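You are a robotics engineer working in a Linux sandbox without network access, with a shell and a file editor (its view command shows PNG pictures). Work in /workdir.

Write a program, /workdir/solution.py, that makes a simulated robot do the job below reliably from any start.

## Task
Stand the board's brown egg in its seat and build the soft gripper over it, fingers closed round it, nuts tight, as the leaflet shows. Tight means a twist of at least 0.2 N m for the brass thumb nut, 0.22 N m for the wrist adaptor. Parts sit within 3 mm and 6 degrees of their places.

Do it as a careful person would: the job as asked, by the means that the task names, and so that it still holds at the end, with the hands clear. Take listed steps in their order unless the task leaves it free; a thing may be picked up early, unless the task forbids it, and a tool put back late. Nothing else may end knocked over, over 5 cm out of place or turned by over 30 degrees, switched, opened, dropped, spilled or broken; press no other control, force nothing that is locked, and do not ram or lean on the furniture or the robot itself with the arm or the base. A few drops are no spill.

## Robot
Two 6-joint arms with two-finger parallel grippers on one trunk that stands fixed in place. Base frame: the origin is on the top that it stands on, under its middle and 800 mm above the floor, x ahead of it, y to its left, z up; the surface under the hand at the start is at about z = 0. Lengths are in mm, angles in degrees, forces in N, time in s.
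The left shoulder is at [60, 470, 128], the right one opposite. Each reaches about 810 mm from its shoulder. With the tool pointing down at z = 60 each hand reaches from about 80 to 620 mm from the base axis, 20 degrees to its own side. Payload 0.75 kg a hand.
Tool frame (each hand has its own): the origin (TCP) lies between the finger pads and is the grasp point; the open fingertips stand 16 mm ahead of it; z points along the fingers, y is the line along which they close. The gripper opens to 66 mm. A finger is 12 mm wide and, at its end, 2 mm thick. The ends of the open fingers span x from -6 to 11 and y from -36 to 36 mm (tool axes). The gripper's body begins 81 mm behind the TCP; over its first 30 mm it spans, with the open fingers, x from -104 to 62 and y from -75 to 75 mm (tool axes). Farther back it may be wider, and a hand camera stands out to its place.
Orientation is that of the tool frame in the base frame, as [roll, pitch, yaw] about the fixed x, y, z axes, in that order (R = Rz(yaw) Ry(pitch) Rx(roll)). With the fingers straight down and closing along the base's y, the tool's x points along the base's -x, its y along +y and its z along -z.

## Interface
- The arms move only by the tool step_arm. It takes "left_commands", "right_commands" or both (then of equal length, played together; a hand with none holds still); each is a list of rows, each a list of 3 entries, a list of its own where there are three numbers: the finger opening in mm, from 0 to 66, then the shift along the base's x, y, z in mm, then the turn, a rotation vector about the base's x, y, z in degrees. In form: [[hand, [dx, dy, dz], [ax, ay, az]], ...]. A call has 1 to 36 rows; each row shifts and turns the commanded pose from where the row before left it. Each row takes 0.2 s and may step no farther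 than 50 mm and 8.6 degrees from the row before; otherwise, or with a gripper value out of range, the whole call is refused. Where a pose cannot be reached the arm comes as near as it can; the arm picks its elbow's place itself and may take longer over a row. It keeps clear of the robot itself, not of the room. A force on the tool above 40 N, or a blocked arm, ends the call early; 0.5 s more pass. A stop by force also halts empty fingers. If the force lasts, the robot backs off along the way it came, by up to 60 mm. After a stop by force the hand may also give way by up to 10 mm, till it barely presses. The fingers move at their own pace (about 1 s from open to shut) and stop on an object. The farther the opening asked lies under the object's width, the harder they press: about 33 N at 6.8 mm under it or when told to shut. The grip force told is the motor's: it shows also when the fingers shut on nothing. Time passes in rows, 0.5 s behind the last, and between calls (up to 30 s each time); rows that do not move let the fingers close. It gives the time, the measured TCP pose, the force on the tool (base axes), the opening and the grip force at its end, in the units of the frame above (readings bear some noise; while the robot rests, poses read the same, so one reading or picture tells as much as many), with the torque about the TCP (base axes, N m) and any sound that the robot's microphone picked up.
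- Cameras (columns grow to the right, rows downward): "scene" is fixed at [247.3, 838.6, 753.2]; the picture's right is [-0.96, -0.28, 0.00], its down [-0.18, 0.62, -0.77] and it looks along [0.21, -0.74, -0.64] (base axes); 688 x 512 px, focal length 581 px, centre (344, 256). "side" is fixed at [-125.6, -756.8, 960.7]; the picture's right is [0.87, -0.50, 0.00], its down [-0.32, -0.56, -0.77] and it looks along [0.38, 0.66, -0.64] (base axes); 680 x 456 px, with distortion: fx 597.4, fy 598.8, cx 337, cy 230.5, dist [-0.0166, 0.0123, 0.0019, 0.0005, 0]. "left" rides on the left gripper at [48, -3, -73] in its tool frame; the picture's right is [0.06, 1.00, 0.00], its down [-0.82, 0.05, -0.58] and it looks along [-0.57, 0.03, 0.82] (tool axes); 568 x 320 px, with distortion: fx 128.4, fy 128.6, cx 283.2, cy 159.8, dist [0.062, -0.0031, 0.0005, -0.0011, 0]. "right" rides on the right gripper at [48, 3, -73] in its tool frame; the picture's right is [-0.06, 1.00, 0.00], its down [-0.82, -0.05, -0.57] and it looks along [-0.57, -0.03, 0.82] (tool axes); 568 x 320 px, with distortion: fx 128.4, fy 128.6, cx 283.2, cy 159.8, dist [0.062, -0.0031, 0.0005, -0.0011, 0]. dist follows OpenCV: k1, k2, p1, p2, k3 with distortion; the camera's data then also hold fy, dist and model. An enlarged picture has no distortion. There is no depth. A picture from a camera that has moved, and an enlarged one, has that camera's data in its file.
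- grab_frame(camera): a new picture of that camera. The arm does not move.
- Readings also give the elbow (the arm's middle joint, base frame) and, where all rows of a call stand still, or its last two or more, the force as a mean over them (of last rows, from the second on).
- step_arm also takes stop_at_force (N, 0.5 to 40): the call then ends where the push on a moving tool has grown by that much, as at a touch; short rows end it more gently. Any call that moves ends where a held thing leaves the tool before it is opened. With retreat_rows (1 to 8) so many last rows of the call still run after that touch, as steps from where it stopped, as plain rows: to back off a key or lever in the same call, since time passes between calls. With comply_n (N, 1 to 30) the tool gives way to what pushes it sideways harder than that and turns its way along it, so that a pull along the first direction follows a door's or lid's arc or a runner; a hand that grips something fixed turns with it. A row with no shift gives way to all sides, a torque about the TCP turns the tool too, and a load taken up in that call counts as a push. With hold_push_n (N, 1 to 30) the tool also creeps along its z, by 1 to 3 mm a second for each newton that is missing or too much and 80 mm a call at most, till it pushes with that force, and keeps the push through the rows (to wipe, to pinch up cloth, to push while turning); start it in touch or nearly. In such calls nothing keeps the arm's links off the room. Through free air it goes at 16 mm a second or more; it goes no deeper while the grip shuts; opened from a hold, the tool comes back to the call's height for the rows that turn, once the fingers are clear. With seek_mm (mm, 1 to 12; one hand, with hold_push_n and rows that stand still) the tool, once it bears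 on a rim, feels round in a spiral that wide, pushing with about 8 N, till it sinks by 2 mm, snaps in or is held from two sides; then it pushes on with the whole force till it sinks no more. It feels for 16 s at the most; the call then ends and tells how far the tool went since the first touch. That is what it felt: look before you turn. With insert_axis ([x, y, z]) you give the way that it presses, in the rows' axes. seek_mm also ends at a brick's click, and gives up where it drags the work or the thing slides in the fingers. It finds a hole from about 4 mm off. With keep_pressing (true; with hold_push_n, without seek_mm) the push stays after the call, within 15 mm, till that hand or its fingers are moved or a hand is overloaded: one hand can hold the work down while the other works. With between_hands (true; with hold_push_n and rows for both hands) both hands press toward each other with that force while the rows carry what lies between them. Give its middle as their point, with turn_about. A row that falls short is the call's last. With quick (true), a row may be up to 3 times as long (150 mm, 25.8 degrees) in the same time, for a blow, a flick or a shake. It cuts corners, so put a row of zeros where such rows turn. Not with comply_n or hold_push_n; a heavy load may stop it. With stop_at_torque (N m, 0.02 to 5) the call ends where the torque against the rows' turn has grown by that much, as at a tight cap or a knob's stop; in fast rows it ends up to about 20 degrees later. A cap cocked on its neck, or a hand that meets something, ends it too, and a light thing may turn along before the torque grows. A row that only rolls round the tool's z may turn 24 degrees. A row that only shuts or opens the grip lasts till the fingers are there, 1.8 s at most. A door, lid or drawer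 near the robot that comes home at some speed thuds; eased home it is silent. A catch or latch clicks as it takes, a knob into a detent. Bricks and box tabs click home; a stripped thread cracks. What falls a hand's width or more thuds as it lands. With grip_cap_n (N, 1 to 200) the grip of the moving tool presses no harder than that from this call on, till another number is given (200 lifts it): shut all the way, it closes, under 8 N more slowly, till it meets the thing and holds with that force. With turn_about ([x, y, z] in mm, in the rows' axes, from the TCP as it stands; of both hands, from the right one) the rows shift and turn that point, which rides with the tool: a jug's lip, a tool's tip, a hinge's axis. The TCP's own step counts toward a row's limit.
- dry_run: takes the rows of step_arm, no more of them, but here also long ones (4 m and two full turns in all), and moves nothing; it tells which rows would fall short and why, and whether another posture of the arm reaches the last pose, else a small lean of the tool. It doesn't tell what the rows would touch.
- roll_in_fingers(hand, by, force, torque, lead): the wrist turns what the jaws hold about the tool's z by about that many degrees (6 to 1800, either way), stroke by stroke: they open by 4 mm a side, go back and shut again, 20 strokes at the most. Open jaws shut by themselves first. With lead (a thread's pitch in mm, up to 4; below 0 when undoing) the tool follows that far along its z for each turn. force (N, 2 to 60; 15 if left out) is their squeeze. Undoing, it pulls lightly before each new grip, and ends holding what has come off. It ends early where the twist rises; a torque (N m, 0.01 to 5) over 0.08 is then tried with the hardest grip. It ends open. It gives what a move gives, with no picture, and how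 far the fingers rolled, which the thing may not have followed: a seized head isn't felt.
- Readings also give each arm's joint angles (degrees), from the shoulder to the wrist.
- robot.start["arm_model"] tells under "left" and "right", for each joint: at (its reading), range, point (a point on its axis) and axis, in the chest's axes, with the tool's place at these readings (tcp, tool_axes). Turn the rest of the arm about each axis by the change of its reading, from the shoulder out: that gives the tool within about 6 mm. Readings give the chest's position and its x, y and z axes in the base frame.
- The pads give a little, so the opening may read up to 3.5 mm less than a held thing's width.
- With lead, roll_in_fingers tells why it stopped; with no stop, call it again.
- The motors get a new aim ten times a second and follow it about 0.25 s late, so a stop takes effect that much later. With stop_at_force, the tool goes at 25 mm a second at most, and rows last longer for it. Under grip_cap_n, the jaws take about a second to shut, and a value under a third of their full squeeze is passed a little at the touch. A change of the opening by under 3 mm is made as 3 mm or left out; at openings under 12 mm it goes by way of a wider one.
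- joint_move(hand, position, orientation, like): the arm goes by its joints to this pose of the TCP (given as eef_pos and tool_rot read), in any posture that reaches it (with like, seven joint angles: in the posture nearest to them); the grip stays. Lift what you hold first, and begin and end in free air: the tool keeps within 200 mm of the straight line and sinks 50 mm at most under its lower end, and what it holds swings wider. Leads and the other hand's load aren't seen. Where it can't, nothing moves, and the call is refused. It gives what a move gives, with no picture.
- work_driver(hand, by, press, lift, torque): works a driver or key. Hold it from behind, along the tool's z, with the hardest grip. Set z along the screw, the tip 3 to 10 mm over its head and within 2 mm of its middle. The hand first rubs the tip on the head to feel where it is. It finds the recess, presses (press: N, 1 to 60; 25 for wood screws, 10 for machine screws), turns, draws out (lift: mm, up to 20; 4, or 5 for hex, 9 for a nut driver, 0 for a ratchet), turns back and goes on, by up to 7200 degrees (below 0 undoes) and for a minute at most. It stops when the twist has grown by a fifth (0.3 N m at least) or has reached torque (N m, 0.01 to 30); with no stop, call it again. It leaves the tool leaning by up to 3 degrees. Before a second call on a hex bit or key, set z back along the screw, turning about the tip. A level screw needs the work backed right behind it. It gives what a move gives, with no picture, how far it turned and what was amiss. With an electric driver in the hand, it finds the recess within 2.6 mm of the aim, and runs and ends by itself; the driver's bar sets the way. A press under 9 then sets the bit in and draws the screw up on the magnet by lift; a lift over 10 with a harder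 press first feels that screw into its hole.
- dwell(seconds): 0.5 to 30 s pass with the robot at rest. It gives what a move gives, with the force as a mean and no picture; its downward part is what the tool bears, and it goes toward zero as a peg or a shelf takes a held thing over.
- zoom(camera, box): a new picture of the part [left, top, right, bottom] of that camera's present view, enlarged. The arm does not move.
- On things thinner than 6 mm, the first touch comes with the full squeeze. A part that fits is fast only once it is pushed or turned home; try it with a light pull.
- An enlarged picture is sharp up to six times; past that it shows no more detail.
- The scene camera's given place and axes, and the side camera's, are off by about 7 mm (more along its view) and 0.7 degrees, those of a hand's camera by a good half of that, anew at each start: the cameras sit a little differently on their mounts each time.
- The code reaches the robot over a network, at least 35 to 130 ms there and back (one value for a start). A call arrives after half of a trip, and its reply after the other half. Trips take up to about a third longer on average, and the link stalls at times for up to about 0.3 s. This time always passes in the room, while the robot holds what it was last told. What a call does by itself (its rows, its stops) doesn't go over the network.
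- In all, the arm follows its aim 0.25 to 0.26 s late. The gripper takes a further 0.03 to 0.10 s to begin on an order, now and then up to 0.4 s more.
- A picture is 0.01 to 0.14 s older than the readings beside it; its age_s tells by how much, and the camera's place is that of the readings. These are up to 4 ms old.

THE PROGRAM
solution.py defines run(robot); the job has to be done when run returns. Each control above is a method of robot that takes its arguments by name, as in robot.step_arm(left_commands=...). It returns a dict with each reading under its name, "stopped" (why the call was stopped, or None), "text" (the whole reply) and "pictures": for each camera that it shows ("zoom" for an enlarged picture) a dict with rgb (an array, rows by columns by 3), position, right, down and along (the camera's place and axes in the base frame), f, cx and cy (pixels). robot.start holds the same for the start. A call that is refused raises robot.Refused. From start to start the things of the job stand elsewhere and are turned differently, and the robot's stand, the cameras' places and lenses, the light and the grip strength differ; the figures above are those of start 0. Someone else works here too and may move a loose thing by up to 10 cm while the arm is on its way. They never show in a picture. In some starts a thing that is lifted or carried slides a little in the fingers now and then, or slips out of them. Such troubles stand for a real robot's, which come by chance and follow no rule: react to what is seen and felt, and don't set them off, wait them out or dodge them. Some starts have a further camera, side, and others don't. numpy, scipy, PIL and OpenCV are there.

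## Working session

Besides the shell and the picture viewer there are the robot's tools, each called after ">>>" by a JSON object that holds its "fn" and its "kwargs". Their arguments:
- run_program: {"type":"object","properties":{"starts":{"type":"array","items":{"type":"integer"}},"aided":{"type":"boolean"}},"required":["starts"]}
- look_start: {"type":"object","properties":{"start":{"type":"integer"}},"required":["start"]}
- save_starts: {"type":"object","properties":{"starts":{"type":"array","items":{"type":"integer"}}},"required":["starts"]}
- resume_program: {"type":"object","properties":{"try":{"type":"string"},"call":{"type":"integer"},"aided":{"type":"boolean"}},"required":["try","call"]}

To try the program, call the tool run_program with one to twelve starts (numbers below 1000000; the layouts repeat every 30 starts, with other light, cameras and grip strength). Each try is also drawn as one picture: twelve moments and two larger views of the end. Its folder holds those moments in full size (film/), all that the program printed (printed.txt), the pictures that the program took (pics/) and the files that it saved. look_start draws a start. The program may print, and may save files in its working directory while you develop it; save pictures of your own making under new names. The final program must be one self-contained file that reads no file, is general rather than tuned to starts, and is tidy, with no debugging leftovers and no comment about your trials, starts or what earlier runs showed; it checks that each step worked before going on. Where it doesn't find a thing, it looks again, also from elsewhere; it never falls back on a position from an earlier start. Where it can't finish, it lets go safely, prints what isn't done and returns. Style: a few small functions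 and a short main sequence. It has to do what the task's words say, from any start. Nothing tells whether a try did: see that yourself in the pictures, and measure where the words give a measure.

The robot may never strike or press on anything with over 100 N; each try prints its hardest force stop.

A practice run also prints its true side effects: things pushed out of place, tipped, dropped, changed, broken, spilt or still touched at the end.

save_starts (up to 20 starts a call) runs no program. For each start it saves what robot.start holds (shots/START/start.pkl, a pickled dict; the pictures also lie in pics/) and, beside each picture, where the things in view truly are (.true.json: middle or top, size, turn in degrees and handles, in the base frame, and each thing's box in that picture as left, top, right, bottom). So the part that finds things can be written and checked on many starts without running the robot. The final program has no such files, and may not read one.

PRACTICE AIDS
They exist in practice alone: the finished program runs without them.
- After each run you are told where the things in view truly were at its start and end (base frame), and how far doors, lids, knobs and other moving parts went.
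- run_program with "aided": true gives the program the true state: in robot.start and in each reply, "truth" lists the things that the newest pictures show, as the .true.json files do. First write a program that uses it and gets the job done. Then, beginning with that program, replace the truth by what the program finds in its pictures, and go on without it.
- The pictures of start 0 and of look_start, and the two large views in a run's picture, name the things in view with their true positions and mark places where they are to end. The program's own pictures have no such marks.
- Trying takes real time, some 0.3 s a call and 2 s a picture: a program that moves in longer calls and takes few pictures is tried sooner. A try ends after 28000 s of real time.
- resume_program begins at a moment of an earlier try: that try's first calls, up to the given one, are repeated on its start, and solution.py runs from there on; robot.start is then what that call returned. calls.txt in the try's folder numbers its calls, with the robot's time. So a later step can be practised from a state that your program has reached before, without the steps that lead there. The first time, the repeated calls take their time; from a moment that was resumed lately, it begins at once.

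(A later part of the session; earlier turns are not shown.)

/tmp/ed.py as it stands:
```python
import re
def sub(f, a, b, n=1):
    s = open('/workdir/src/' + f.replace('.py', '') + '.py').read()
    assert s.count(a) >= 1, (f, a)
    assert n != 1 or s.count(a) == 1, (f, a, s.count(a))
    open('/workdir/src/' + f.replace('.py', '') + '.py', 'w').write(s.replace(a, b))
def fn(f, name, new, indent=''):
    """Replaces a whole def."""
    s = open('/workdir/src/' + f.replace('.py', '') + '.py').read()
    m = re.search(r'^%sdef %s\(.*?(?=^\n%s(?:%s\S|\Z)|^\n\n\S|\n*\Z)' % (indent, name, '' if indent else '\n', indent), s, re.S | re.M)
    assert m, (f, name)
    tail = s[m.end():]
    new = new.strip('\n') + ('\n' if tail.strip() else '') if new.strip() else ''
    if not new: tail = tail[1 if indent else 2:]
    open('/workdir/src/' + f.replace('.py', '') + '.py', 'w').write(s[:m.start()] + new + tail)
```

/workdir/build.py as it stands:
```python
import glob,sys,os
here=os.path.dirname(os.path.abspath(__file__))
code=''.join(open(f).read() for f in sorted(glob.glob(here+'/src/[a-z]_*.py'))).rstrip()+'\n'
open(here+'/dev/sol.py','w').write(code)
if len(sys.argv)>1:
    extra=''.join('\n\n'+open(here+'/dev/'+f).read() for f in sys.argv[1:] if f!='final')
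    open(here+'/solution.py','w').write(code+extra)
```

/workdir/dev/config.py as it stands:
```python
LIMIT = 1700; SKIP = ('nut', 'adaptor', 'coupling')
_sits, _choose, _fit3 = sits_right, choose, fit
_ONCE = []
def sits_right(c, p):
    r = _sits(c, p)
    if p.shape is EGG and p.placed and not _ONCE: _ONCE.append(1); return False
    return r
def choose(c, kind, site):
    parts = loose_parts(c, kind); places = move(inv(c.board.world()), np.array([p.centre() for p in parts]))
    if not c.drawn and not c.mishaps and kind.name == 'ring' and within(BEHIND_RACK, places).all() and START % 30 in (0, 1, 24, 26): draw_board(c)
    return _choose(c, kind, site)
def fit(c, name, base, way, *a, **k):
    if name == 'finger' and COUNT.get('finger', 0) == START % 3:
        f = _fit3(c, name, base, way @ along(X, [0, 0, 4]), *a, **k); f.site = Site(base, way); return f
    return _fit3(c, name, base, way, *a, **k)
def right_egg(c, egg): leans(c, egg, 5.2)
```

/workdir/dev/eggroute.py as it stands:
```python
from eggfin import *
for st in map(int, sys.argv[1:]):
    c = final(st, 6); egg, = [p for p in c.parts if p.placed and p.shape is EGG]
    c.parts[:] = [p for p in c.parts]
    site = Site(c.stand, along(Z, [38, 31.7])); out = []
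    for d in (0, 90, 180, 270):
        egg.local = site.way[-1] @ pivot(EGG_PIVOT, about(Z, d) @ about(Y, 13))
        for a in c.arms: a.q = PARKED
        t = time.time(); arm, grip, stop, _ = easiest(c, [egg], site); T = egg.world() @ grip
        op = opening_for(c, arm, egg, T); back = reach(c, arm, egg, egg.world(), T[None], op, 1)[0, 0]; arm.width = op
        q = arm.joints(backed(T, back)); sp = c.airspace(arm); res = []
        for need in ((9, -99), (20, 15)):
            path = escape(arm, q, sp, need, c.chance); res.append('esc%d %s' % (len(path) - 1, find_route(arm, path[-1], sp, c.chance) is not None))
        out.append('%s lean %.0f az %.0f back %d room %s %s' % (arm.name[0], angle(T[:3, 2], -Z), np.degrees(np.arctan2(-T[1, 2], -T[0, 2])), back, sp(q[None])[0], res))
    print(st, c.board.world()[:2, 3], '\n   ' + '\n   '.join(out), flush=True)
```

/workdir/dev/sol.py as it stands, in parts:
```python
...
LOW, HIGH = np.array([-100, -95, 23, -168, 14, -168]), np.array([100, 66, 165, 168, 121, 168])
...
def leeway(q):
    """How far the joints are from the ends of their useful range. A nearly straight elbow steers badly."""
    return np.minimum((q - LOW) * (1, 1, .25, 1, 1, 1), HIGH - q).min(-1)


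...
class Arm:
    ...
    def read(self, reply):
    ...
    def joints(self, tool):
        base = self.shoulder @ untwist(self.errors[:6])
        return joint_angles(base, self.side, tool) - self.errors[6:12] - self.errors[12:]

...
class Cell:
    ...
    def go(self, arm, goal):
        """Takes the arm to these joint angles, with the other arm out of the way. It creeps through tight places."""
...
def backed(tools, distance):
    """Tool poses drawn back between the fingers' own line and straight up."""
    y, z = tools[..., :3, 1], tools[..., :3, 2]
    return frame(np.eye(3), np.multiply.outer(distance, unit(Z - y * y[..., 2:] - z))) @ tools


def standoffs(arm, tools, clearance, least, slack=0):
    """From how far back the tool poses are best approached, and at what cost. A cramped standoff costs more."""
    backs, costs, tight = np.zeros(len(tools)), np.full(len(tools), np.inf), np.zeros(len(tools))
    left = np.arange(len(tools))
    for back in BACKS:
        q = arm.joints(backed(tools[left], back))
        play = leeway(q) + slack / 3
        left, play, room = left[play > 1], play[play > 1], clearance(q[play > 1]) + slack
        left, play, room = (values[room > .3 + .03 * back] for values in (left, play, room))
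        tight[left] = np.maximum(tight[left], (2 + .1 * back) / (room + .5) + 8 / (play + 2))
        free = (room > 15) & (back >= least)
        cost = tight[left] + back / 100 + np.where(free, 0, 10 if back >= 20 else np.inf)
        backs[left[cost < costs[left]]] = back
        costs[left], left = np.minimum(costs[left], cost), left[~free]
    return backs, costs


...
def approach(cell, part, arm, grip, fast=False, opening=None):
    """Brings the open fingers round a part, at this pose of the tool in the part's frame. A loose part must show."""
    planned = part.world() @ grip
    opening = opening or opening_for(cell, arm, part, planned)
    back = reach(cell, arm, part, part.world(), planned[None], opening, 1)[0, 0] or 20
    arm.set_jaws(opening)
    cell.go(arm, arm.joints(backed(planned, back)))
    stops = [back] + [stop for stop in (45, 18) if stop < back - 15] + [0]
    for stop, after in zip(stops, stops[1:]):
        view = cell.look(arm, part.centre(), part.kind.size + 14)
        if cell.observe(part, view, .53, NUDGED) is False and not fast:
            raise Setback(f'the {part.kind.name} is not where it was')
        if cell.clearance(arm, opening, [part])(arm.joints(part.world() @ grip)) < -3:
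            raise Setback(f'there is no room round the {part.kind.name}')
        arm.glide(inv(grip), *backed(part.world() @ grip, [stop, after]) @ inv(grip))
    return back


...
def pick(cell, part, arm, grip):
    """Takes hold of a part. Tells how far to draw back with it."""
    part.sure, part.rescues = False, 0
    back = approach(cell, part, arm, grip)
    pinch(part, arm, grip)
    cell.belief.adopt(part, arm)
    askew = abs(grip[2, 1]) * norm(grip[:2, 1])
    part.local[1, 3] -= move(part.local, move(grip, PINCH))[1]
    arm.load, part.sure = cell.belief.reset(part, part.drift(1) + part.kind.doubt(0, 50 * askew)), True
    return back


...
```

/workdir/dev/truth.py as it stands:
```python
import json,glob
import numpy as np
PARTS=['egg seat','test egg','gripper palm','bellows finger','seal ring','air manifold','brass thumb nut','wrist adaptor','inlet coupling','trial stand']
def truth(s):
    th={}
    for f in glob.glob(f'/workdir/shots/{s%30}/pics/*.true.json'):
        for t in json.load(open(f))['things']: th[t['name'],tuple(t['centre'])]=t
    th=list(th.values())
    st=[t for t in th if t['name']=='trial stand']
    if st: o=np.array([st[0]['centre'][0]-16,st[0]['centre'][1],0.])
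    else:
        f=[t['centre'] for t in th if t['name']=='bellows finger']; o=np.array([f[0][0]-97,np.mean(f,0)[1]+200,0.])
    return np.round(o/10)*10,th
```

```bash
cd /workdir; cat > /tmp/e5.py <<'EOF'
exec(open('/tmp/ed.py').read())
sub('i_handling', '''        play = leeway(q) + slack / 3
''', '''        play = np.minimum(leeway(q), (HIGH[2] - q[:, 2]) / 5) + slack / 3
''')
sub('i_handling', '''    cell.go(arm, arm.joints(backed(planned, back)))
''', '''    cell.go(arm, arm.joints(backed(planned, back)))
    part.sure &= fast
''')
sub('i_handling', "    part.sure, part.rescues = False, 0\n    back = approach", "    part.rescues, back = 0, approach")
EOF
python3 /tmp/e5.py; python3 build.py hooks.py r_job.py; cd dev; export OMP_NUM_THREADS=1; python3 eggroute.py 4 0 2 13 &  python3 mock.py 15 nut,adaptor,coupling > /tmp/m15.txt 2>&1; wait; cat /tmp/m15.txt;  grep -v "^   " /tmp/mock15/log.txt | cut -c1-170 | grep -v "^CHECK\|^bring\|^release\|^draw_out" | tail -52
```

```text
4 [360.   0.] 
   l lean 87 az 59 back 75 room [17.  8.] ['esc0 True', 'esc3 True']
   l lean 86 az 61 back 75 room [19.  9.] ['esc0 True', 'esc4 True']
   l lean 79 az 62 back 130 room [21. 25.] ['esc0 True', 'esc0 True']
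   r lean 85 az -180 back 50 room [15. -6.] ['esc0 False', 'esc10 True']
0 [360. 100.] 
   l lean 87 az 59 back 75 room [17.  8.] ['esc0 True', 'esc3 True']
   l lean 86 az 61 back 75 room [19.  9.] ['esc0 True', 'esc4 True']
   l lean 79 az 62 back 130 room [21. 25.] ['esc0 True', 'esc0 True']
   l lean 85 az -179 back 75 room [16. 11.] ['esc0 False', 'esc2 True']
2 [360. -50.] 
   l lean 87 az 59 back 75 room [17.  8.] ['esc0 True', 'esc3 True']
   l lean 86 az 61 back 75 room [19.  9.] ['esc0 True', 'esc4 True']
   l lean 79 az 62 back 130 room [21. 25.] ['esc0 True', 'esc0 True']
   r lean 85 az -179 back 75 room [16. 11.] ['esc0 False', 'esc2 True']
13 [360. 250.] 
   l lean 87 az 59 back 75 room [17.  8.] ['esc0 True', 'esc3 True']
   l lean 86 az 61 back 75 room [19.  9.] ['esc0 True', 'esc3 True']
   l lean 79 az 62 back 130 room [21. 25.] ['esc0 True', 'esc0 True']
   l lean 85 az -179 back 75 room [16. 11.] ['esc0 True', 'esc2 True']
sits_right palm calls 221-223 t 221 cpu 0.0 True
MEASURE False sure True est 0.0 dir 0 true None doubt [2.2 2.2 0.6 5.  5.  0. ] took 14
sits_right egg calls 223-234 t 235 cpu 0.6 False
FIT egg 2
easiest calls 234-234 t 235 cpu 0.4 egg [ 0.   0.  60.2] tilt 0 left theta 80 tilt 80 rest None
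pick egg calls 234-247 t 251 cpu 2.3 back 50 width 42.0 off [0.3 0.  0.1 0.  0.  0.1]
nestle calls 247-267 t 265 cpu 0.2 
MEASURE False sure True est 0.0 dir 0 true None doubt [2.2 2.2 0.6 5.  5.  0. ] took 15
sits_right egg calls 273-284 t 285 cpu 0.7 True
FIT finger 1
easiest calls 284-284 t 285 cpu 1.6 finger [ 100. -144.  130.] tilt 0 left theta 60 tilt 60 rest None
easiest calls 284-284 t 285 cpu 0.5 finger [ 100. -144.  130.] tilt 0 left theta 60 tilt 60 rest None
pick finger calls 284-302 t 305 cpu 0.4 back 75 width 20.4 off [ 0.4  0.  -0.   0.  -0.1  0.1]
slide calls 322-347 t 337 cpu 0.3 
sits_right finger calls 353-355 t 342 cpu 0.0 True
FIT finger 2
easiest calls 355-355 t 342 cpu 0.5 finger [ 100. -200.  130.] tilt 0 right theta 40 tilt 40 rest None
easiest calls 355-355 t 342 cpu 0.2 finger [ 100. -200.  130.] tilt 0 right theta 40 tilt 40 rest None
pick finger calls 355-368 t 357 cpu 0.1 back 50 width 20.4 off [-0.3 -0.   0.8  0.  -0.   0. ]
slide calls 387-438 t 404 cpu 0.6 
sits_right finger calls 444-446 t 409 cpu 0.0 True
FIT finger 3
easiest calls 446-446 t 409 cpu 0.3 finger [ 100. -256.  130.] tilt 0 right theta 20 tilt 20 rest None
pick finger calls 446-458 t 420 cpu 0.2 back 50 width 20.4 off [-0.6  0.   0.2  0.1  0.  -0. ]
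slide calls 478-520 t 467 cpu 0.5 
sits_right finger calls 526-528 t 472 cpu 0.0 True
FIT ring 1
easiest calls 528-528 t 472 cpu 2.3 ring [-135.   60.  -18.] tilt 180 left theta 170 tilt 10 rest None
confirm ring calls 528-534 t 479 cpu 0.2 [-135.   60.  -18.] tilt 180
easiest calls 534-534 t 479 cpu 0.9 ring [-135.   60.  -18.] tilt 180 left theta 170 tilt 10 rest None
pick ring calls 534-547 t 498 cpu 0.3 back 50 width 15.0 off [ 0.  -0.   0.5 -0.   0.1 -0. ]
insert calls 560-581 t 530 cpu 0.2 
sits_right ring calls 587-589 t 535 cpu 0.0 True
FIT ring 2
easiest calls 589-589 t 535 cpu 1.2 ring [  54. -263.    5.] tilt 0 right theta 30 tilt 30 rest None
confirm ring calls 589-596 t 547 cpu 0.3 [  54. -263.    5.] tilt 0
easiest calls 596-596 t 547 cpu 0.6 ring [  54. -263.    5.] tilt 0 right theta 30 tilt 30 rest None
pick ring calls 596-608 t 558 cpu 0.1 back 50 width 15.0 off [-0.1  0.   0.5  0.1  0.1  0. ]
insert calls 621-643 t 590 cpu 0.2 
sits_right ring calls 649-651 t 596 cpu 0.0 True
FIT ring 3
confirm ring calls 651-656 t 602 cpu 0.2 [ 154. -129.   -2.] tilt 22
easiest calls 656-656 SETBACK no hand gets at the ring
PRINT 656 Once more: no hand gets at the ring.
recover calls 656-660 t 603 cpu 0.1 
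draw_board calls 660-699 t 631 cpu 0.6 
confirm ring calls 699-705 t 638 cpu 0.1 [ 154. -129.   -2.] tilt 22
easiest calls 705-705 SETBACK no hand gets at the ring
PRINT 705 Once more: no hand gets at the ring.
FAILED the ring is not fitted
ENDED the ring is not fitted
withdraw calls 705-706 t 642 cpu 0.0 
```

```bash
cd /workdir/dev; export OMP_NUM_THREADS=1; python3 mock.py 3 nut,adaptor,coupling > /tmp/m3.txt 2>&1; cat /tmp/m3.txt;  grep -v "^    [^Ht]" /tmp/mock3/log.txt | cut -c1-170 | grep -v "^CHECK\|^bring\|^release\|^draw_out" | tail -22
```

```text
pick ring calls 649-662 t 627 cpu 0.1 back 50 width 15.0 off [-0.4  0.   0.1  0.1  0.1  0.1]
insert calls 674-695 t 650 cpu 0.2 
sits_right ring calls 701-703 t 656 cpu 0.0 True
FIT ring 3
confirm ring calls 703-710 t 667 cpu 0.2 [  73. -317.  -11.] tilt 90
easiest calls 710-710 t 667 cpu 0.7 ring [  73. -317.  -11.] tilt 90 right theta 90 tilt 30 rest None
pick ring calls 710-722 t 678 cpu 0.4 back 50 width 15.0 off [-0.  -0.   0.9 -0.   0.   0. ]
insert calls 734-753 t 705 cpu 0.2 
sits_right ring calls 759-761 t 710 cpu 0.0 True
FIT manifold 1
    touch left [-1.0, 0.0, 0.0] x [0.0, 1.0, 0.0] short 4.0
poke finger calls 769-794 t 746 cpu 0.2 
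    HOME [array([0., 0., 0., 0., 0., 0.]), array([0.4, 0. , 0. , 0. , 0. , 0. ]), array([0., 0., 0., 0., 0., 0.])]
keep_home calls 761-818 t 770 cpu 2.0 
confirm manifold calls 818-825 t 786 cpu 0.3 [ -73.9 -168.1    6. ] tilt 0
easiest calls 825-825 t 786 cpu 0.1 manifold [ -73.9 -168.1    6. ] tilt 0 right theta 30 tilt 30 rest None
pick manifold calls 825-837 t 799 cpu 0.1 back 50 width 21.0 off [ 0.2  0.   0.8  0.1  0.4 -0. ]
insert calls 849-873 t 828 cpu 0.2 
tamp manifold calls 879-899 t 855 cpu 0.2 
sits_right manifold calls 899-901 t 856 cpu 0.0 True
MEASURE False sure True est 0.0 dir 0 true None doubt [2.2 2.2 0.6 5.  5.  0. ] took 24
withdraw calls 914-915 t 884 cpu 0.0 
```

```bash
cd /workdir; cp -r src src_7; python3 build.py hooks.py r_job.py; cat dev/sum.sh
```

```text
for d in /workdir/runs/$1*; do echo "== $(basename $d)"; grep -E "^(FIT|PRINT|FAILED|ENDED|TIME|CRASH|   STOP)" $d/log.txt | sed 's/Once more: //; s/^FIT //; s/^PRINT/!/' | cut -c1-110 | tr '\n' ';'; echo; grep CHECKPOINT $d/log.txt | tail -1; done
```

>>> {"fn": "run_program", "kwargs": {"starts": [154,165,150,151,174,162,167,173,166,163,176,170], "aided": true}}

```text
start 154: the program ran to its end; ended at 1152 s after 1028 calls; force stops 0; side effects: none; picture: runs/054_start154/film.png
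truly, at the start (base frame, mm): egg seat middle [251.0, 183.0, 37.0], turned 78.0 degrees; test egg middle [330.0, 198.0, 51.0], turned -125.0 degrees; gripper palm middle [460.0, 186.0, 52.0], turned 0.0 degrees; bellows finger middle [457.0, -144.0, 109.0], turned 0.0 degrees; seal ring middle [514.0, -86.0, 22.0], turned 28.0 degrees; bellows finger middle [457.0, -200.0, 109.0], turned 0.0 degrees; seal ring middle [514.0, -25.0, 23.0], turned -94.0 degrees; bellows finger middle [456.0, -256.0, 109.0], turned 0.0 degrees; seal ring middle [377.0, -260.0, 28.0], turned 83.0 degrees; air manifold middle [274.0, -157.0, 29.0], turned -176.0 degrees; brass thumb nut middle [251.0, 70.0, 30.0], turned -39.0 degrees; brass thumb nut middle [437.0, 309.0, 25.0], turned 21.0 degrees; brass thumb nut middle [345.0, 283.0, 30.0], turned 163.0 degrees; wrist adaptor middle [260.0, -237.0, 45.0], turned -97.0 degrees; inlet coupling middle [514.0, 70.0, 27.0], turned 26.0 degrees; trial stand middle [376.0, 0.0, 110.0], turned -90.0 degrees
truly, at the end (base frame, mm): egg seat middle [344.0, -7.0, 49.0], turned 16.0 degrees; test egg middle [345.0, -6.0, 83.0], turned 124.0 degrees; gripper palm middle [337.0, 4.0, 203.0], turned 28.0 degrees; bellows finger middle [364.0, 24.0, 146.0], turned 58.0 degrees; seal ring middle [545.0, -160.0, 19.0], turned 24.0 degrees; bellows finger middle [307.0, -7.0, 146.0], turned 178.0 degrees; seal ring middle [365.0, -48.0, 203.0], turned -6.0 degrees; bellows finger middle [363.0, -45.0, 146.0], turned -61.0 degrees; seal ring middle [366.0, 27.0, 203.0], turned -148.0 degrees; air manifold middle [253.0, -159.0, 29.0], turned -178.0 degrees; brass thumb nut middle [238.0, 69.0, 30.0], turned -41.0 degrees; brass thumb nut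 middle [434.0, 307.0, 25.0], turned 20.0 degrees; brass thumb nut middle [339.0, 278.0, 30.0], turned 161.0 degrees; wrist adaptor middle [236.0, -238.0, 45.0], turned -99.0 degrees; inlet coupling middle [520.0, 50.0, 21.0], turned -42.0 degrees; small brown mushroom middle [325.0, 474.0, 21.0], turned -50.0 degrees
truly, parts that move: left soft finger tip turns from 0 (shut) to 40 (open) degrees: -0 at the start, -0 to -0 on the way, -0 at the end

start 165: the program ran to its end; ended at 680 s after 608 calls; force stops 0; side effects: none; picture: runs/054_start165/film.png
truly, at the start (base frame, mm): egg seat middle [351.0, 318.0, 37.0], turned -107.0 degrees; test egg middle [280.0, 308.0, 53.0], turned -90.0 degrees; gripper palm middle [506.0, 285.0, 52.0], turned -83.0 degrees; bellows finger middle [457.0, -94.0, 109.0], turned 0.0 degrees; seal ring middle [414.0, -213.0, 28.0], turned 114.0 degrees; bellows finger middle [457.0, -150.0, 109.0], turned 0.0 degrees; seal ring middle [225.0, 110.0, 5.0], turned -50.0 degrees; bellows finger middle [457.0, -206.0, 109.0], turned 0.0 degrees; seal ring middle [514.0, -79.0, 21.0], turned -16.0 degrees; air manifold middle [240.0, -190.0, 27.0], turned 80.0 degrees; brass thumb nut middle [207.0, 226.0, 8.0], turned 111.0 degrees; brass thumb nut middle [325.0, 197.0, 30.0], turned 63.0 degrees; brass thumb nut middle [515.0, -24.0, 25.0], turned -58.0 degrees; wrist adaptor middle [248.0, 31.0, 45.0], turned -85.0 degrees; inlet coupling middle [522.0, 181.0, 21.0], turned 26.0 degrees; trial stand middle [376.0, 50.0, 110.0], turned -90.0 degrees
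truly, at the end (base frame, mm): egg seat middle [359.0, 48.0, 49.0], turned 23.0 degrees; test egg middle [359.0, 48.0, 83.0], turned 60.0 degrees; gripper palm middle [353.0, 36.0, 203.0], turned 150.0 degrees; bellows finger middle [377.0, 79.0, 146.0], turned 61.0 degrees; seal ring middle [413.0, -214.0, 28.0], turned 114.0 degrees; bellows finger middle [456.0, -151.0, 109.0], turned 0.0 degrees; seal ring middle [225.0, 110.0, 5.0], turned -50.0 degrees; bellows finger middle [456.0, -207.0, 109.0], turned 0.0 degrees; seal ring middle [513.0, -80.0, 19.0], turned -17.0 degrees; air manifold middle [226.0, -187.0, 22.0], turned 88.0 degrees; brass thumb nut middle [207.0, 226.0, 8.0], turned 111.0 degrees; brass thumb nut middle [324.0, 196.0, 30.0], turned 63.0 degrees; brass thumb nut middle [515.0, -24.0, 25.0], turned -58.0 degrees; wrist adaptor middle [248.0, 30.0, 45.0], turned -85.0 degrees; inlet coupling middle [522.0, 181.0, 21.0], turned 27.0 degrees; left soft finger tip middle [305.0, -704.0, 108.0], turned to -0.0 degrees (shut 0.0, open 40.0)
truly, parts that move: left soft finger tip turns from 0 (shut) to 40 (open) degrees: -0 at the start, -0 to -0 on the way, -0 at the end

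start 150: the program ran to its end; ended at 1107 s after 1047 calls; force stops 0; side effects: none; picture: runs/054_start150/film.png
truly, at the start (base frame, mm): egg seat middle [219.0, 205.0, 18.0], turned 95.0 degrees; test egg middle [342.0, 362.0, 51.0], turned 94.0 degrees; gripper palm middle [490.0, 352.0, 52.0], turned -42.0 degrees; bellows finger middle [457.0, -44.0, 109.0], turned 0.0 degrees; seal ring middle [518.0, -156.0, 21.0], turned 102.0 degrees; bellows finger middle [457.0, -100.0, 109.0], turned 0.0 degrees; seal ring middle [413.0, -22.0, 28.0], turned 82.0 degrees; bellows finger middle [457.0, -156.0, 109.0], turned 0.0 degrees; seal ring middle [282.0, 184.0, 28.0], turned -9.0 degrees; air manifold middle [280.0, -65.0, 29.0], turned -90.0 degrees; brass thumb nut middle [347.0, 276.0, 30.0], turned -73.0 degrees; brass thumb nut middle [295.0, 284.0, 30.0], turned -174.0 degrees; brass thumb nut middle [263.0, 66.0, 30.0], turned -74.0 degrees; wrist adaptor middle [302.0, -194.0, 45.0], turned -32.0 degrees; inlet coupling middle [195.0, 256.0, 7.0], turned 111.0 degrees; trial stand middle [376.0, 100.0, 110.0], turned -90.0 degrees
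truly, at the end (base frame, mm): egg seat middle [329.0, 93.0, 49.0], turned -170.0 degrees; test egg middle [329.0, 93.0, 83.0], turned 118.0 degrees; gripper palm middle [320.0, 83.0, 203.0], turned 144.0 degrees; bellows finger middle [350.0, 124.0, 146.0], turned 55.0 degrees; seal ring middle [287.0, 98.0, 203.0], turned -166.0 degrees; bellows finger middle [291.0, 97.0, 146.0], turned 173.0 degrees; seal ring middle [344.0, 57.0, 203.0], turned 134.0 degrees; bellows finger middle [342.0, 60.0, 146.0], turned -66.0 degrees; seal ring middle [351.0, 127.0, 203.0], turned -43.0 degrees; air manifold middle [317.0, 95.0, 214.0], turned -96.0 degrees; brass thumb nut middle [333.0, 269.0, 30.0], turned -79.0 degrees; brass thumb nut middle [282.0, 283.0, 30.0], turned -180.0 degrees; brass thumb nut middle [229.0, 69.0, 30.0], turned -80.0 degrees; wrist adaptor middle [242.0, -194.0, 45.0], turned -38.0 degrees; inlet coupling middle [195.0, 256.0, 7.0], turned 111.0 degrees; left soft finger tip middle [305.0, -654.0, 108.0], turned to -0.0 degrees (shut 0.0, open 40.0)
truly, parts that move: left soft finger tip turns from 0 (shut) to 40 (open) degrees: -0 at the start, -0 to -0 on the way, -0 at the end; left soft finger upper link turns from 0 (shut) to 40 (open) degrees: -0.1 at the start, -0.1 to -0.1 on the way, -0.1 at the end

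start 151: the program ran to its end; ended at 792 s after 718 calls; force stops 0; side effects: trial finger2 is still touched; picture: runs/054_start151/film.png
truly, at the start (base frame, mm): egg seat middle [217.0, 31.0, 18.0], turned 91.0 degrees; test egg middle [73.0, 232.0, 20.0], turned -135.0 degrees; gripper palm middle [501.0, 202.0, 52.0], turned 166.0 degrees; bellows finger middle [456.0, -144.0, 109.0], turned 0.0 degrees; seal ring middle [340.0, 204.0, 28.0], turned 77.0 degrees; bellows finger middle [456.0, -200.0, 109.0], turned 0.0 degrees; seal ring middle [397.0, -149.0, 28.0], turned -166.0 degrees; bellows finger middle [456.0, -256.0, 109.0], turned 0.0 degrees; seal ring middle [502.0, -144.0, 28.0], turned 51.0 degrees; air manifold middle [376.0, -286.0, 29.0], turned 49.0 degrees; brass thumb nut middle [347.0, 260.0, 30.0], turned -90.0 degrees; brass thumb nut middle [478.0, 90.0, 30.0], turned -5.0 degrees; brass thumb nut middle [269.0, 113.0, 30.0], turned 53.0 degrees; wrist adaptor middle [253.0, -336.0, 21.0], turned 0.0 degrees; inlet coupling middle [332.0, 101.0, 30.0], turned 3.0 degrees; trial stand middle [376.0, 0.0, 110.0], turned -90.0 degrees
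truly, at the end (base frame, mm): egg seat middle [360.0, -1.0, 49.0], turned -93.0 degrees; test egg middle [360.0, -1.0, 83.0], turned 13.0 degrees; gripper palm middle [358.0, -523.0, 334.0], turned -102.0 degrees; bellows finger middle [340.0, -542.0, 274.0], turned -73.0 degrees; seal ring middle [340.0, 203.0, 28.0], turned 77.0 degrees; bellows finger middle [456.0, -201.0, 109.0], turned 0.0 degrees; seal ring middle [397.0, -150.0, 28.0], turned -166.0 degrees; bellows finger middle [294.0, -507.0, 300.0], turned 171.0 degrees; seal ring middle [502.0, -145.0, 28.0], turned 51.0 degrees; air manifold middle [376.0, -287.0, 29.0], turned 49.0 degrees; brass thumb nut middle [347.0, 259.0, 30.0], turned -90.0 degrees; brass thumb nut middle [478.0, 89.0, 30.0], turned -4.0 degrees; brass thumb nut middle [269.0, 112.0, 30.0], turned 53.0 degrees; wrist adaptor middle [253.0, -336.0, 21.0], turned 0.0 degrees; inlet coupling middle [332.0, 100.0, 30.0], turned 3.0 degrees; small brown mushroom middle [325.0, 474.0, 21.0], turned -50.0 degrees
truly, parts that move: egg box lid turns from 0 (shut) to 150 (open) degrees: -0 at the start, -0 to -0 on the way, -0 at the end

start 174: the program ran to its end; ended at 1019 s after 968 calls; force stops 0; side effects: none; picture: runs/054_start174/film.png
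truly, at the start (base frame, mm): egg seat middle [280.0, 175.0, 37.0], turned -90.0 degrees; test egg middle [280.0, 308.0, 53.0], turned -90.0 degrees; gripper palm middle [470.0, 228.0, 52.0], turned 94.0 degrees; bellows finger middle [457.0, -94.0, 109.0], turned 0.0 degrees; bellows finger middle [457.0, -150.0, 109.0], turned 0.0 degrees; seal ring middle [412.0, -174.0, 28.0], turned -117.0 degrees; bellows finger middle [457.0, -206.0, 109.0], turned 0.0 degrees; seal ring middle [365.0, -240.0, 28.0], turned -53.0 degrees; air manifold middle [280.0, -115.0, 29.0], turned -90.0 degrees; brass thumb nut middle [190.0, 70.0, 8.0], turned -33.0 degrees; brass thumb nut middle [363.0, 299.0, 30.0], turned -107.0 degrees; brass thumb nut middle [411.0, -114.0, 30.0], turned -178.0 degrees; wrist adaptor middle [260.0, -236.0, 45.0], turned 62.0 degrees; inlet coupling middle [192.0, 17.0, 7.0], turned 87.0 degrees; trial stand middle [376.0, 50.0, 110.0], turned -90.0 degrees; gripper kit board middle [375.0, 50.0, 79.0], turned -90.0 degrees
truly, at the end (base frame, mm): egg seat middle [339.0, 56.0, 49.0], turned -52.0 degrees; test egg middle [338.0, 55.0, 83.0], turned 60.0 degrees; gripper palm middle [335.0, 43.0, 203.0], turned 157.0 degrees; bellows finger middle [355.0, 91.0, 146.0], turned 66.0 degrees; bellows finger middle [362.0, 26.0, 146.0], turned -51.0 degrees; seal ring middle [443.0, -216.0, 28.0], turned -120.0 degrees; bellows finger middle [304.0, 50.0, 146.0], turned -173.0 degrees; seal ring middle [340.0, -239.0, 28.0], turned -55.0 degrees; air manifold middle [260.0, -111.0, 29.0], turned -92.0 degrees; brass thumb nut middle [190.0, 70.0, 8.0], turned -33.0 degrees; brass thumb nut middle [359.0, 300.0, 30.0], turned -109.0 degrees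; brass thumb nut middle [391.0, -114.0, 30.0], turned 179.0 degrees; wrist adaptor middle [235.0, -230.0, 45.0], turned 59.0 degrees; inlet coupling middle [192.0, 17.0, 7.0], turned 87.0 degrees; left soft finger tip middle [305.0, -704.0, 108.0], turned to -0.0 degrees (shut 0.0, open 40.0); left soft finger upper link middle [305.0, -703.0, 85.0], turned to -0.1 degrees (shut 0.0, open 40.0)
truly, parts that move: left soft finger tip turns from 0 (shut) to 40 (open) degrees: -0 at the start, -0 to -0 on the way, -0 at the end; left soft finger upper link turns from 0 (shut) to 40 (open) degrees: -0.1 at the start, -0.1 to -0.1 on the way, -0.1 at the end

start 162: the program ran to its end; ended at 1008 s after 1011 calls; force stops 0; side effects: none; picture: runs/054_start162/film.png
truly, at the start (base frame, mm): egg seat middle [219.0, 26.0, 18.0], turned -105.0 degrees; test egg middle [264.0, 251.0, 51.0], turned 173.0 degrees; gripper palm middle [448.0, 250.0, 52.0], turned -90.0 degrees; bellows finger middle [457.0, -94.0, 109.0], turned 0.0 degrees; seal ring middle [309.0, 197.0, 28.0], turned 130.0 degrees; bellows finger middle [457.0, -150.0, 109.0], turned 0.0 degrees; seal ring middle [495.0, -44.0, 28.0], turned -63.0 degrees; bellows finger middle [457.0, -206.0, 109.0], turned 0.0 degrees; seal ring middle [343.0, -242.0, 28.0], turned -139.0 degrees; air manifold middle [264.0, -120.0, 29.0], turned -94.0 degrees; brass thumb nut middle [416.0, 363.0, 27.0], turned -2.0 degrees; brass thumb nut middle [307.0, 362.0, 21.0], turned 162.0 degrees; brass thumb nut middle [267.0, 119.0, 30.0], turned -95.0 degrees; wrist adaptor middle [295.0, -289.0, 26.0], turned 167.0 degrees; inlet coupling middle [248.0, -29.0, 30.0], turned 112.0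 degrees; trial stand middle [376.0, 50.0, 110.0], turned -90.0 degrees
truly, at the end (base frame, mm): egg seat middle [360.0, 49.0, 49.0], turned 38.0 degrees; test egg middle [361.0, 50.0, 83.0], turned -34.0 degrees; gripper palm middle [353.0, 39.0, 203.0], turned 150.0 degrees; bellows finger middle [378.0, 82.0, 146.0], turned 61.0 degrees; seal ring middle [379.0, 85.0, 203.0], turned -143.0 degrees; bellows finger middle [378.0, 18.0, 146.0], turned -60.0 degrees; seal ring middle [320.0, 50.0, 203.0], turned 25.0 degrees; bellows finger middle [323.0, 50.0, 146.0], turned -179.0 degrees; seal ring middle [380.0, 15.0, 203.0], turned 8.0 degrees; air manifold middle [349.0, 51.0, 214.0], turned -90.0 degrees; brass thumb nut middle [416.0, 363.0, 27.0], turned -2.0 degrees; brass thumb nut middle [307.0, 362.0, 21.0], turned 162.0 degrees; brass thumb nut middle [267.0, 118.0, 30.0], turned -95.0 degrees; wrist adaptor middle [295.0, -289.0, 26.0], turned 167.0 degrees; inlet coupling middle [248.0, -30.0, 30.0], turned 112.0 degrees; left soft finger tip middle [305.0, -704.0, 108.0], turned to -0.0 degrees (shut 0.0, open 40.0)
truly, parts that move: left soft finger tip turns from 0 (shut) to 40 (open) degrees: -0 at the start, -0 to -0 on the way, -0 at the end

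start 167: the program ran to its end; ended at 1123 s after 1075 calls; force stops 0; side effects: none; picture: runs/054_start167/film.png
truly, at the start (base frame, mm): egg seat middle [248.0, 134.0, 37.0], turned -22.0 degrees; test egg middle [556.0, 67.0, 33.0], turned 107.0 degrees; gripper palm middle [496.0, 280.0, 52.0], turned -64.0 degrees; bellows finger middle [457.0, -144.0, 109.0], turned 0.0 degrees; seal ring middle [312.0, -235.0, 28.0], turned 68.0 degrees; bellows finger middle [457.0, -200.0, 109.0], turned 0.0 degrees; seal ring middle [260.0, -32.0, 28.0], turned -77.0 degrees; bellows finger middle [456.0, -256.0, 109.0], turned 0.0 degrees; seal ring middle [225.0, -203.0, 5.0], turned 24.0 degrees; air manifold middle [333.0, -317.0, 23.0], turned -23.0 degrees; brass thumb nut middle [261.0, 63.0, 30.0], turned -54.0 degrees; brass thumb nut middle [269.0, -73.0, 30.0], turned -40.0 degrees; brass thumb nut middle [377.0, 261.0, 30.0], turned 0.0 degrees; wrist adaptor middle [501.0, -48.0, 45.0], turned 30.0 degrees; inlet coupling middle [358.0, 200.0, 30.0], turned -66.0 degrees; trial stand middle [376.0, 0.0, 110.0], turned -90.0 degrees
truly, at the end (base frame, mm): egg seat middle [360.0, -1.0, 49.0], turned -68.0 degrees; test egg middle [360.0, 0.0, 83.0], turned 13.0 degrees; gripper palm middle [354.0, -13.0, 203.0], turned 150.0 degrees; bellows finger middle [378.0, 30.0, 146.0], turned 61.0 degrees; seal ring middle [380.0, 33.0, 203.0], turned -141.0 degrees; bellows finger middle [378.0, -34.0, 146.0], turned -60.0 degrees; seal ring middle [380.0, -37.0, 203.0], turned -36.0 degrees; bellows finger middle [324.0, -2.0, 146.0], turned 179.0 degrees; seal ring middle [320.0, -2.0, 203.0], turned -82.0 degrees; air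 manifold middle [365.0, 6.0, 214.0], turned 151.0 degrees; brass thumb nut middle [261.0, 63.0, 30.0], turned -54.0 degrees; brass thumb nut middle [269.0, -73.0, 30.0], turned -40.0 degrees; wrist adaptor middle [501.0, -48.0, 45.0], turned 30.0 degrees; inlet coupling middle [358.0, 200.0, 30.0], turned -66.0 degrees; small brown mushroom middle [325.0, 474.0, 21.0], turned -50.0 degrees; small brown mushroom middle [355.0, 510.0, 20.0], turned 42.0 degrees

start 173: the program ran to its end; ended at 1131 s after 1119 calls; force stops 0; side effects: none; picture: runs/054_start173/film.png
truly, at the start (base frame, mm): egg seat middle [422.0, 97.0, 37.0], turned 173.0 degrees; test egg middle [280.0, 208.0, 53.0], turned -90.0 degrees; gripper palm middle [462.0, 214.0, 52.0], turned 170.0 degrees; bellows finger middle [457.0, -194.0, 109.0], turned 0.0 degrees; seal ring middle [344.0, 104.0, 28.0], turned -44.0 degrees; bellows finger middle [456.0, -250.0, 109.0], turned 0.0 degrees; seal ring middle [493.0, -370.0, 10.0], turned 120.0 degrees; bellows finger middle [456.0, -306.0, 109.0], turned 0.0 degrees; seal ring middle [476.0, 52.0, 28.0], turned 166.0 degrees; air manifold middle [338.0, -220.0, 29.0], turned -54.0 degrees; brass thumb nut middle [347.0, 210.0, 30.0], turned -90.0 degrees; brass thumb nut middle [499.0, -34.0, 30.0], turned -96.0 degrees; brass thumb nut middle [270.0, -52.0, 30.0], turned -98.0 degrees; wrist adaptor middle [517.0, -100.0, 42.0], turned 106.0 degrees; inlet coupling middle [471.0, 5.0, 31.0], turned -11.0 degrees; white mushroom middle [392.0, 455.0, 18.0], turned -132.0 degrees
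truly, at the end (base frame, mm): egg seat middle [359.0, -52.0, 49.0], turned 69.0 degrees; test egg middle [360.0, -50.0, 83.0], turned -139.0 degrees; gripper palm middle [353.0, -41.0, 203.0], turned 30.0 degrees; bellows finger middle [377.0, -21.0, 146.0], turned 61.0 degrees; seal ring middle [380.0, -87.0, 203.0], turned 32.0 degrees; bellows finger middle [378.0, -84.0, 146.0], turned -60.0 degrees; seal ring middle [379.0, -17.0, 203.0], turned 95.0 degrees; bellows finger middle [323.0, -53.0, 146.0], turned -180.0 degrees; seal ring middle [319.0, -53.0, 203.0], turned -174.0 degrees; air manifold middle [349.0, -53.0, 214.0], turned -89.0 degrees; brass thumb nut middle [346.0, 209.0, 30.0], turned -90.0 degrees; brass thumb nut middle [498.0, -35.0, 30.0], turned -96.0 degrees; brass thumb nut middle [269.0, -53.0, 30.0], turned -98.0 degrees; wrist adaptor middle [516.0, -101.0, 42.0], turned 106.0 degrees; inlet coupling middle [471.0, 1.0, 30.0], turned -73.0 degrees; small brown mushroom middle [328.0, 548.0, 20.0], turned 109.0 degrees

start 166: the program ran to its end; ended at 1179 s after 1099 calls; force stops 0; side effects: none; picture: runs/054_start166/film.png
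truly, at the start (base frame, mm): egg seat middle [258.0, 254.0, 37.0], turned 134.0 degrees; test egg middle [217.0, 111.0, 51.0], turned -9.0 degrees; gripper palm middle [398.0, 250.0, 52.0], turned -90.0 degrees; bellows finger middle [407.0, -94.0, 109.0], turned 0.0 degrees; seal ring middle [463.0, -95.0, 23.0], turned -53.0 degrees; bellows finger middle [407.0, -150.0, 109.0], turned 0.0 degrees; seal ring middle [154.0, -240.0, 7.0], turned 41.0 degrees; bellows finger middle [407.0, -206.0, 109.0], turned 0.0 degrees; seal ring middle [357.0, -219.0, 28.0], turned -179.0 degrees; air manifold middle [212.0, -110.0, 29.0], turned -5.0 degrees; brass thumb nut middle [196.0, 343.0, 30.0], turned -177.0 degrees; brass thumb nut middle [445.0, 94.0, 30.0], turned -130.0 degrees; brass thumb nut middle [430.0, -24.0, 30.0], turned -4.0 degrees; wrist adaptor middle [254.0, -203.0, 45.0], turned -31.0 degrees; inlet coupling middle [379.0, 348.0, 31.0], turned -110.0 degrees; trial stand middle [326.0, 50.0, 110.0], turned -90.0 degrees
truly, at the end (base frame, mm): egg seat middle [310.0, 51.0, 49.0], turned 105.0 degrees; test egg middle [310.0, 51.0, 83.0], turned -2.0 degrees; gripper palm middle [303.0, 40.0, 203.0], turned 150.0 degrees; bellows finger middle [327.0, 83.0, 146.0], turned 61.0 degrees; seal ring middle [329.0, 17.0, 203.0], turned -113.0 degrees; bellows finger middle [327.0, 20.0, 146.0], turned -60.0 degrees; seal ring middle [329.0, 87.0, 203.0], turned -52.0 degrees; bellows finger middle [273.0, 51.0, 146.0], turned 180.0 degrees; seal ring middle [270.0, 51.0, 203.0], turned -85.0 degrees; air manifold middle [314.0, 44.0, 214.0], turned 30.0 degrees; brass thumb nut middle [196.0, 344.0, 30.0], turned -177.0 degrees; brass thumb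 nut middle [445.0, 94.0, 30.0], turned -130.0 degrees; brass thumb nut middle [430.0, -24.0, 30.0], turned -4.0 degrees; wrist adaptor middle [254.0, -202.0, 45.0], turned -31.0 degrees; inlet coupling middle [347.0, 373.0, 21.0], turned -60.0 degrees; left soft finger tip middle [255.0, -704.0, 108.0], turned to -0.0 degrees (shut 0.0, open 40.0)
truly, parts that move: air pump switch slides from 0 (shut) to 16 (open) mm: 0 at the start, 0 to 0 on the way, 0 at the end; left soft finger tip turns from 0 (shut) to 40 (open) degrees: -0 at the start, -0 to -0 on the way, -0 at the end; egg box lid turns from 0 (shut) to 150 (open) degrees: -0 at the start, -0 to -0 on the way, -0 at the end

start 163: the program ran to its end; ended at 1264 s after 1113 calls; force stops 0; side effects: none; picture: runs/054_start163/film.png
truly, at the start (base frame, mm): egg seat middle [254.0, 108.0, 37.0], turned -78.0 degrees; test egg middle [203.0, 427.0, 20.0], turned -49.0 degrees; gripper palm middle [496.0, 506.0, 52.0], turned -103.0 degrees; bellows finger middle [457.0, 106.0, 109.0], turned 0.0 degrees; seal ring middle [192.0, 326.0, 5.0], turned 79.0 degrees; bellows finger middle [457.0, 50.0, 109.0], turned 0.0 degrees; seal ring middle [305.0, 117.0, 28.0], turned -177.0 degrees; bellows finger middle [457.0, -6.0, 109.0], turned 0.0 degrees; seal ring middle [490.0, -64.0, 11.0], turned 114.0 degrees; air manifold middle [397.0, -7.0, 29.0], turned 94.0 degrees; brass thumb nut middle [306.0, 448.0, 30.0], turned 107.0 degrees; brass thumb nut middle [339.0, 384.0, 30.0], turned 124.0 degrees; brass thumb nut middle [273.0, 247.0, 30.0], turned 83.0 degrees; wrist adaptor middle [215.0, -29.0, 21.0], turned 86.0 degrees; inlet coupling middle [365.0, 561.0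, 21.0], turned 75.0 degrees; left soft finger tip middle [305.0, -504.0, 108.0], turned to -0.0 degrees (shut 0.0, open 40.0)
truly, at the end (base frame, mm): egg seat middle [360.0, 250.0, 49.0], turned 117.0 degrees; test egg middle [359.0, 250.0, 83.0], turned -93.0 degrees; gripper palm middle [372.0, 251.0, 203.0], turned -90.0 degrees; bellows finger middle [377.0, 282.0, 146.0], turned 60.0 degrees; seal ring middle [318.0, 251.0, 203.0], turned -17.0 degrees; bellows finger middle [377.0, 219.0, 146.0], turned -62.0 degrees; bellows finger middle [321.0, 251.0, 146.0], turned 180.0 degrees; air manifold middle [363.0, 260.0, 214.0], turned 150.0 degrees; brass thumb nut middle [306.0, 448.0, 30.0], turned 107.0 degrees; brass thumb nut middle [339.0, 384.0, 30.0], turned 124.0 degrees; brass thumb nut middle [273.0, 247.0, 30.0], turned 83.0 degrees; wrist adaptor middle [215.0, -29.0, 21.0], turned 86.0 degrees; inlet coupling middle [365.0, 561.0, 21.0], turned 75.0 degrees; left soft finger tip middle [305.0, -504.0, 108.0], turned to -0.0 degrees (shut 0.0, open 40.0); right soft finger tip middle [305.0, -596.0, 108.0], turned to -0.0 degrees (shut 0.0, open 40.0); left soft finger upper link middle [305.0, -503.0, 85.0], turned to -0.1 degrees (shut 0.0, open 40.0)
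truly, parts that move: left soft finger tip turns from 0 (shut) to 40 (open) degrees: -0 at the start, -0 to -0 on the way, -0 at the end; air pump switch slides from 0 (shut) to 16 (open) mm: 0 at the start, 0 to 0 on the way, 0 at the end; left soft finger upper link turns from 0 (shut) to 40 (open) degrees: -0.1 at the start, -0.1 to -0.1 on the way, -0.1 at the end; right soft finger tip turns from 0 (shut) to 40 (open) degrees: -0 at the start, -0 to -0 on the way, -0 at the end

start 176: the program ran to its end; ended at 1696 s after 1516 calls; force stops 0; side effects: none; picture: runs/054_start176/film.png
truly, at the start (base frame, mm): egg seat middle [333.0, 137.0, 37.0], turned -103.0 degrees; test egg middle [280.0, 208.0, 53.0], turned -90.0 degrees; gripper palm middle [448.0, 150.0, 52.0], turned -90.0 degrees; bellows finger middle [457.0, -194.0, 109.0], turned 0.0 degrees; seal ring middle [513.0, -307.0, 21.0], turned 90.0 degrees; bellows finger middle [456.0, -250.0, 109.0], turned 0.0 degrees; seal ring middle [498.0, -104.0, 28.0], turned -129.0 degrees; bellows finger middle [456.0, -306.0, 109.0], turned 0.0 degrees; seal ring middle [232.0, -138.0, 7.0], turned 75.0 degrees; air manifold middle [378.0, -212.0, 29.0], turned 167.0 degrees; brass thumb nut middle [347.0, 210.0, 30.0], turned -90.0 degrees; brass thumb nut middle [342.0, 81.0, 30.0], turned 25.0 degrees; brass thumb nut middle [248.0, 15.0, 30.0], turned 114.0 degrees; wrist adaptor middle [250.0, -338.0, 45.0], turned -4.0 degrees; inlet coupling middle [250.0, 108.0, 30.0], turned -159.0 degrees; trial stand middle [376.0, -50.0, 110.0], turned -90.0 degrees
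truly, at the end (base frame, mm): egg seat middle [399.0, -3.0, 49.0], turned -158.0 degrees; test egg middle [398.0, -2.0, 83.0], turned -159.0 degrees; gripper palm middle [389.0, -11.0, 203.0], turned 124.0 degrees; bellows finger middle [360.0, 15.0, 146.0], turned -25.0 degrees; seal ring middle [433.0, 18.0, 203.0], turned 176.0 degrees; bellows finger middle [430.0, 17.0, 146.0], turned 34.0 degrees; seal ring middle [364.0, 13.0, 203.0], turned -78.0 degrees; bellows finger middle [402.0, -41.0, 146.0], turned -85.0 degrees; seal ring middle [402.0, -45.0, 203.0], turned -68.0 degrees; air manifold middle [390.0, 0.0, 214.0], turned -117.0 degrees; brass thumb nut middle [340.0, 199.0, 30.0], turned -90.0 degrees; brass thumb nut middle [336.0, 70.0, 30.0], turned 26.0 degrees; brass thumb nut middle [242.0, 3.0, 30.0], turned 114.0 degrees; wrist adaptor middle [245.0, -350.0, 45.0], turned -4.0 degrees; inlet coupling middle [243.0, 96.0, 30.0], turned -158.0 degrees; small brown mushroom middle [328.0, 548.0, 20.0], turned 109.0 degrees

start 170: the program ran to its end; ended at 1205 s after 1093 calls; force stops 0; side effects: none; picture: runs/054_start170/film.png
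truly, at the start (base frame, mm): egg seat middle [169.0, 80.0, 18.0], turned -85.0 degrees; test egg middle [230.0, 258.0, 53.0], turned -90.0 degrees; gripper palm middle [444.0, 184.0, 52.0], turned 162.0 degrees; bellows finger middle [407.0, -144.0, 109.0], turned 0.0 degrees; seal ring middle [263.0, 213.0, 28.0], turned -9.0 degrees; bellows finger middle [407.0, -200.0, 109.0], turned 0.0 degrees; seal ring middle [296.0, -187.0, 28.0], turned 56.0 degrees; bellows finger middle [406.0, -256.0, 109.0], turned 0.0 degrees; seal ring middle [227.0, 20.0, 28.0], turned -53.0 degrees; air manifold middle [230.0, -165.0, 29.0], turned -90.0 degrees; brass thumb nut middle [203.0, 143.0, 30.0], turned -73.0 degrees; brass thumb nut middle [346.0, 311.0, 25.0], turned 56.0 degrees; brass thumb nut middle [445.0, 5.0, 30.0], turned -15.0 degrees; wrist adaptor middle [325.0, -340.0, 26.0], turned -3.0 degrees; inlet coupling middle [257.0, 150.0, 30.0], turned -69.0 degrees; trial stand middle [326.0, 0.0, 110.0], turned -90.0 degrees
truly, at the end (base frame, mm): egg seat middle [310.0, 0.0, 49.0], turned -24.0 degrees; test egg middle [312.0, -1.0, 83.0], turned 99.0 degrees; gripper palm middle [304.0, 11.0, 203.0], turned 30.0 degrees; bellows finger middle [329.0, 32.0, 146.0], turned 61.0 degrees; seal ring middle [331.0, 35.0, 203.0], turned 173.0 degrees; bellows finger middle [274.0, 0.0, 146.0], turned -178.0 degrees; seal ring middle [331.0, -34.0, 203.0], turned -143.0 degrees; bellows finger middle [329.0, -32.0, 146.0], turned -59.0 degrees; seal ring middle [271.0, 0.0, 203.0], turned 22.0 degrees; air manifold middle [315.0, 8.0, 214.0], turned 150.0 degrees; brass thumb nut middle [203.0, 144.0, 30.0], turned -73.0 degrees; brass thumb nut middle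 [346.0, 311.0, 25.0], turned 56.0 degrees; brass thumb nut middle [445.0, 5.0, 30.0], turned -15.0 degrees; wrist adaptor middle [325.0, -340.0, 26.0], turned -3.0 degrees; white mushroom middle [342.0, 505.0, 18.0], turned -132.0 degrees; small brown mushroom middle [305.0, 510.0, 20.0], turned 42.0 degrees
```

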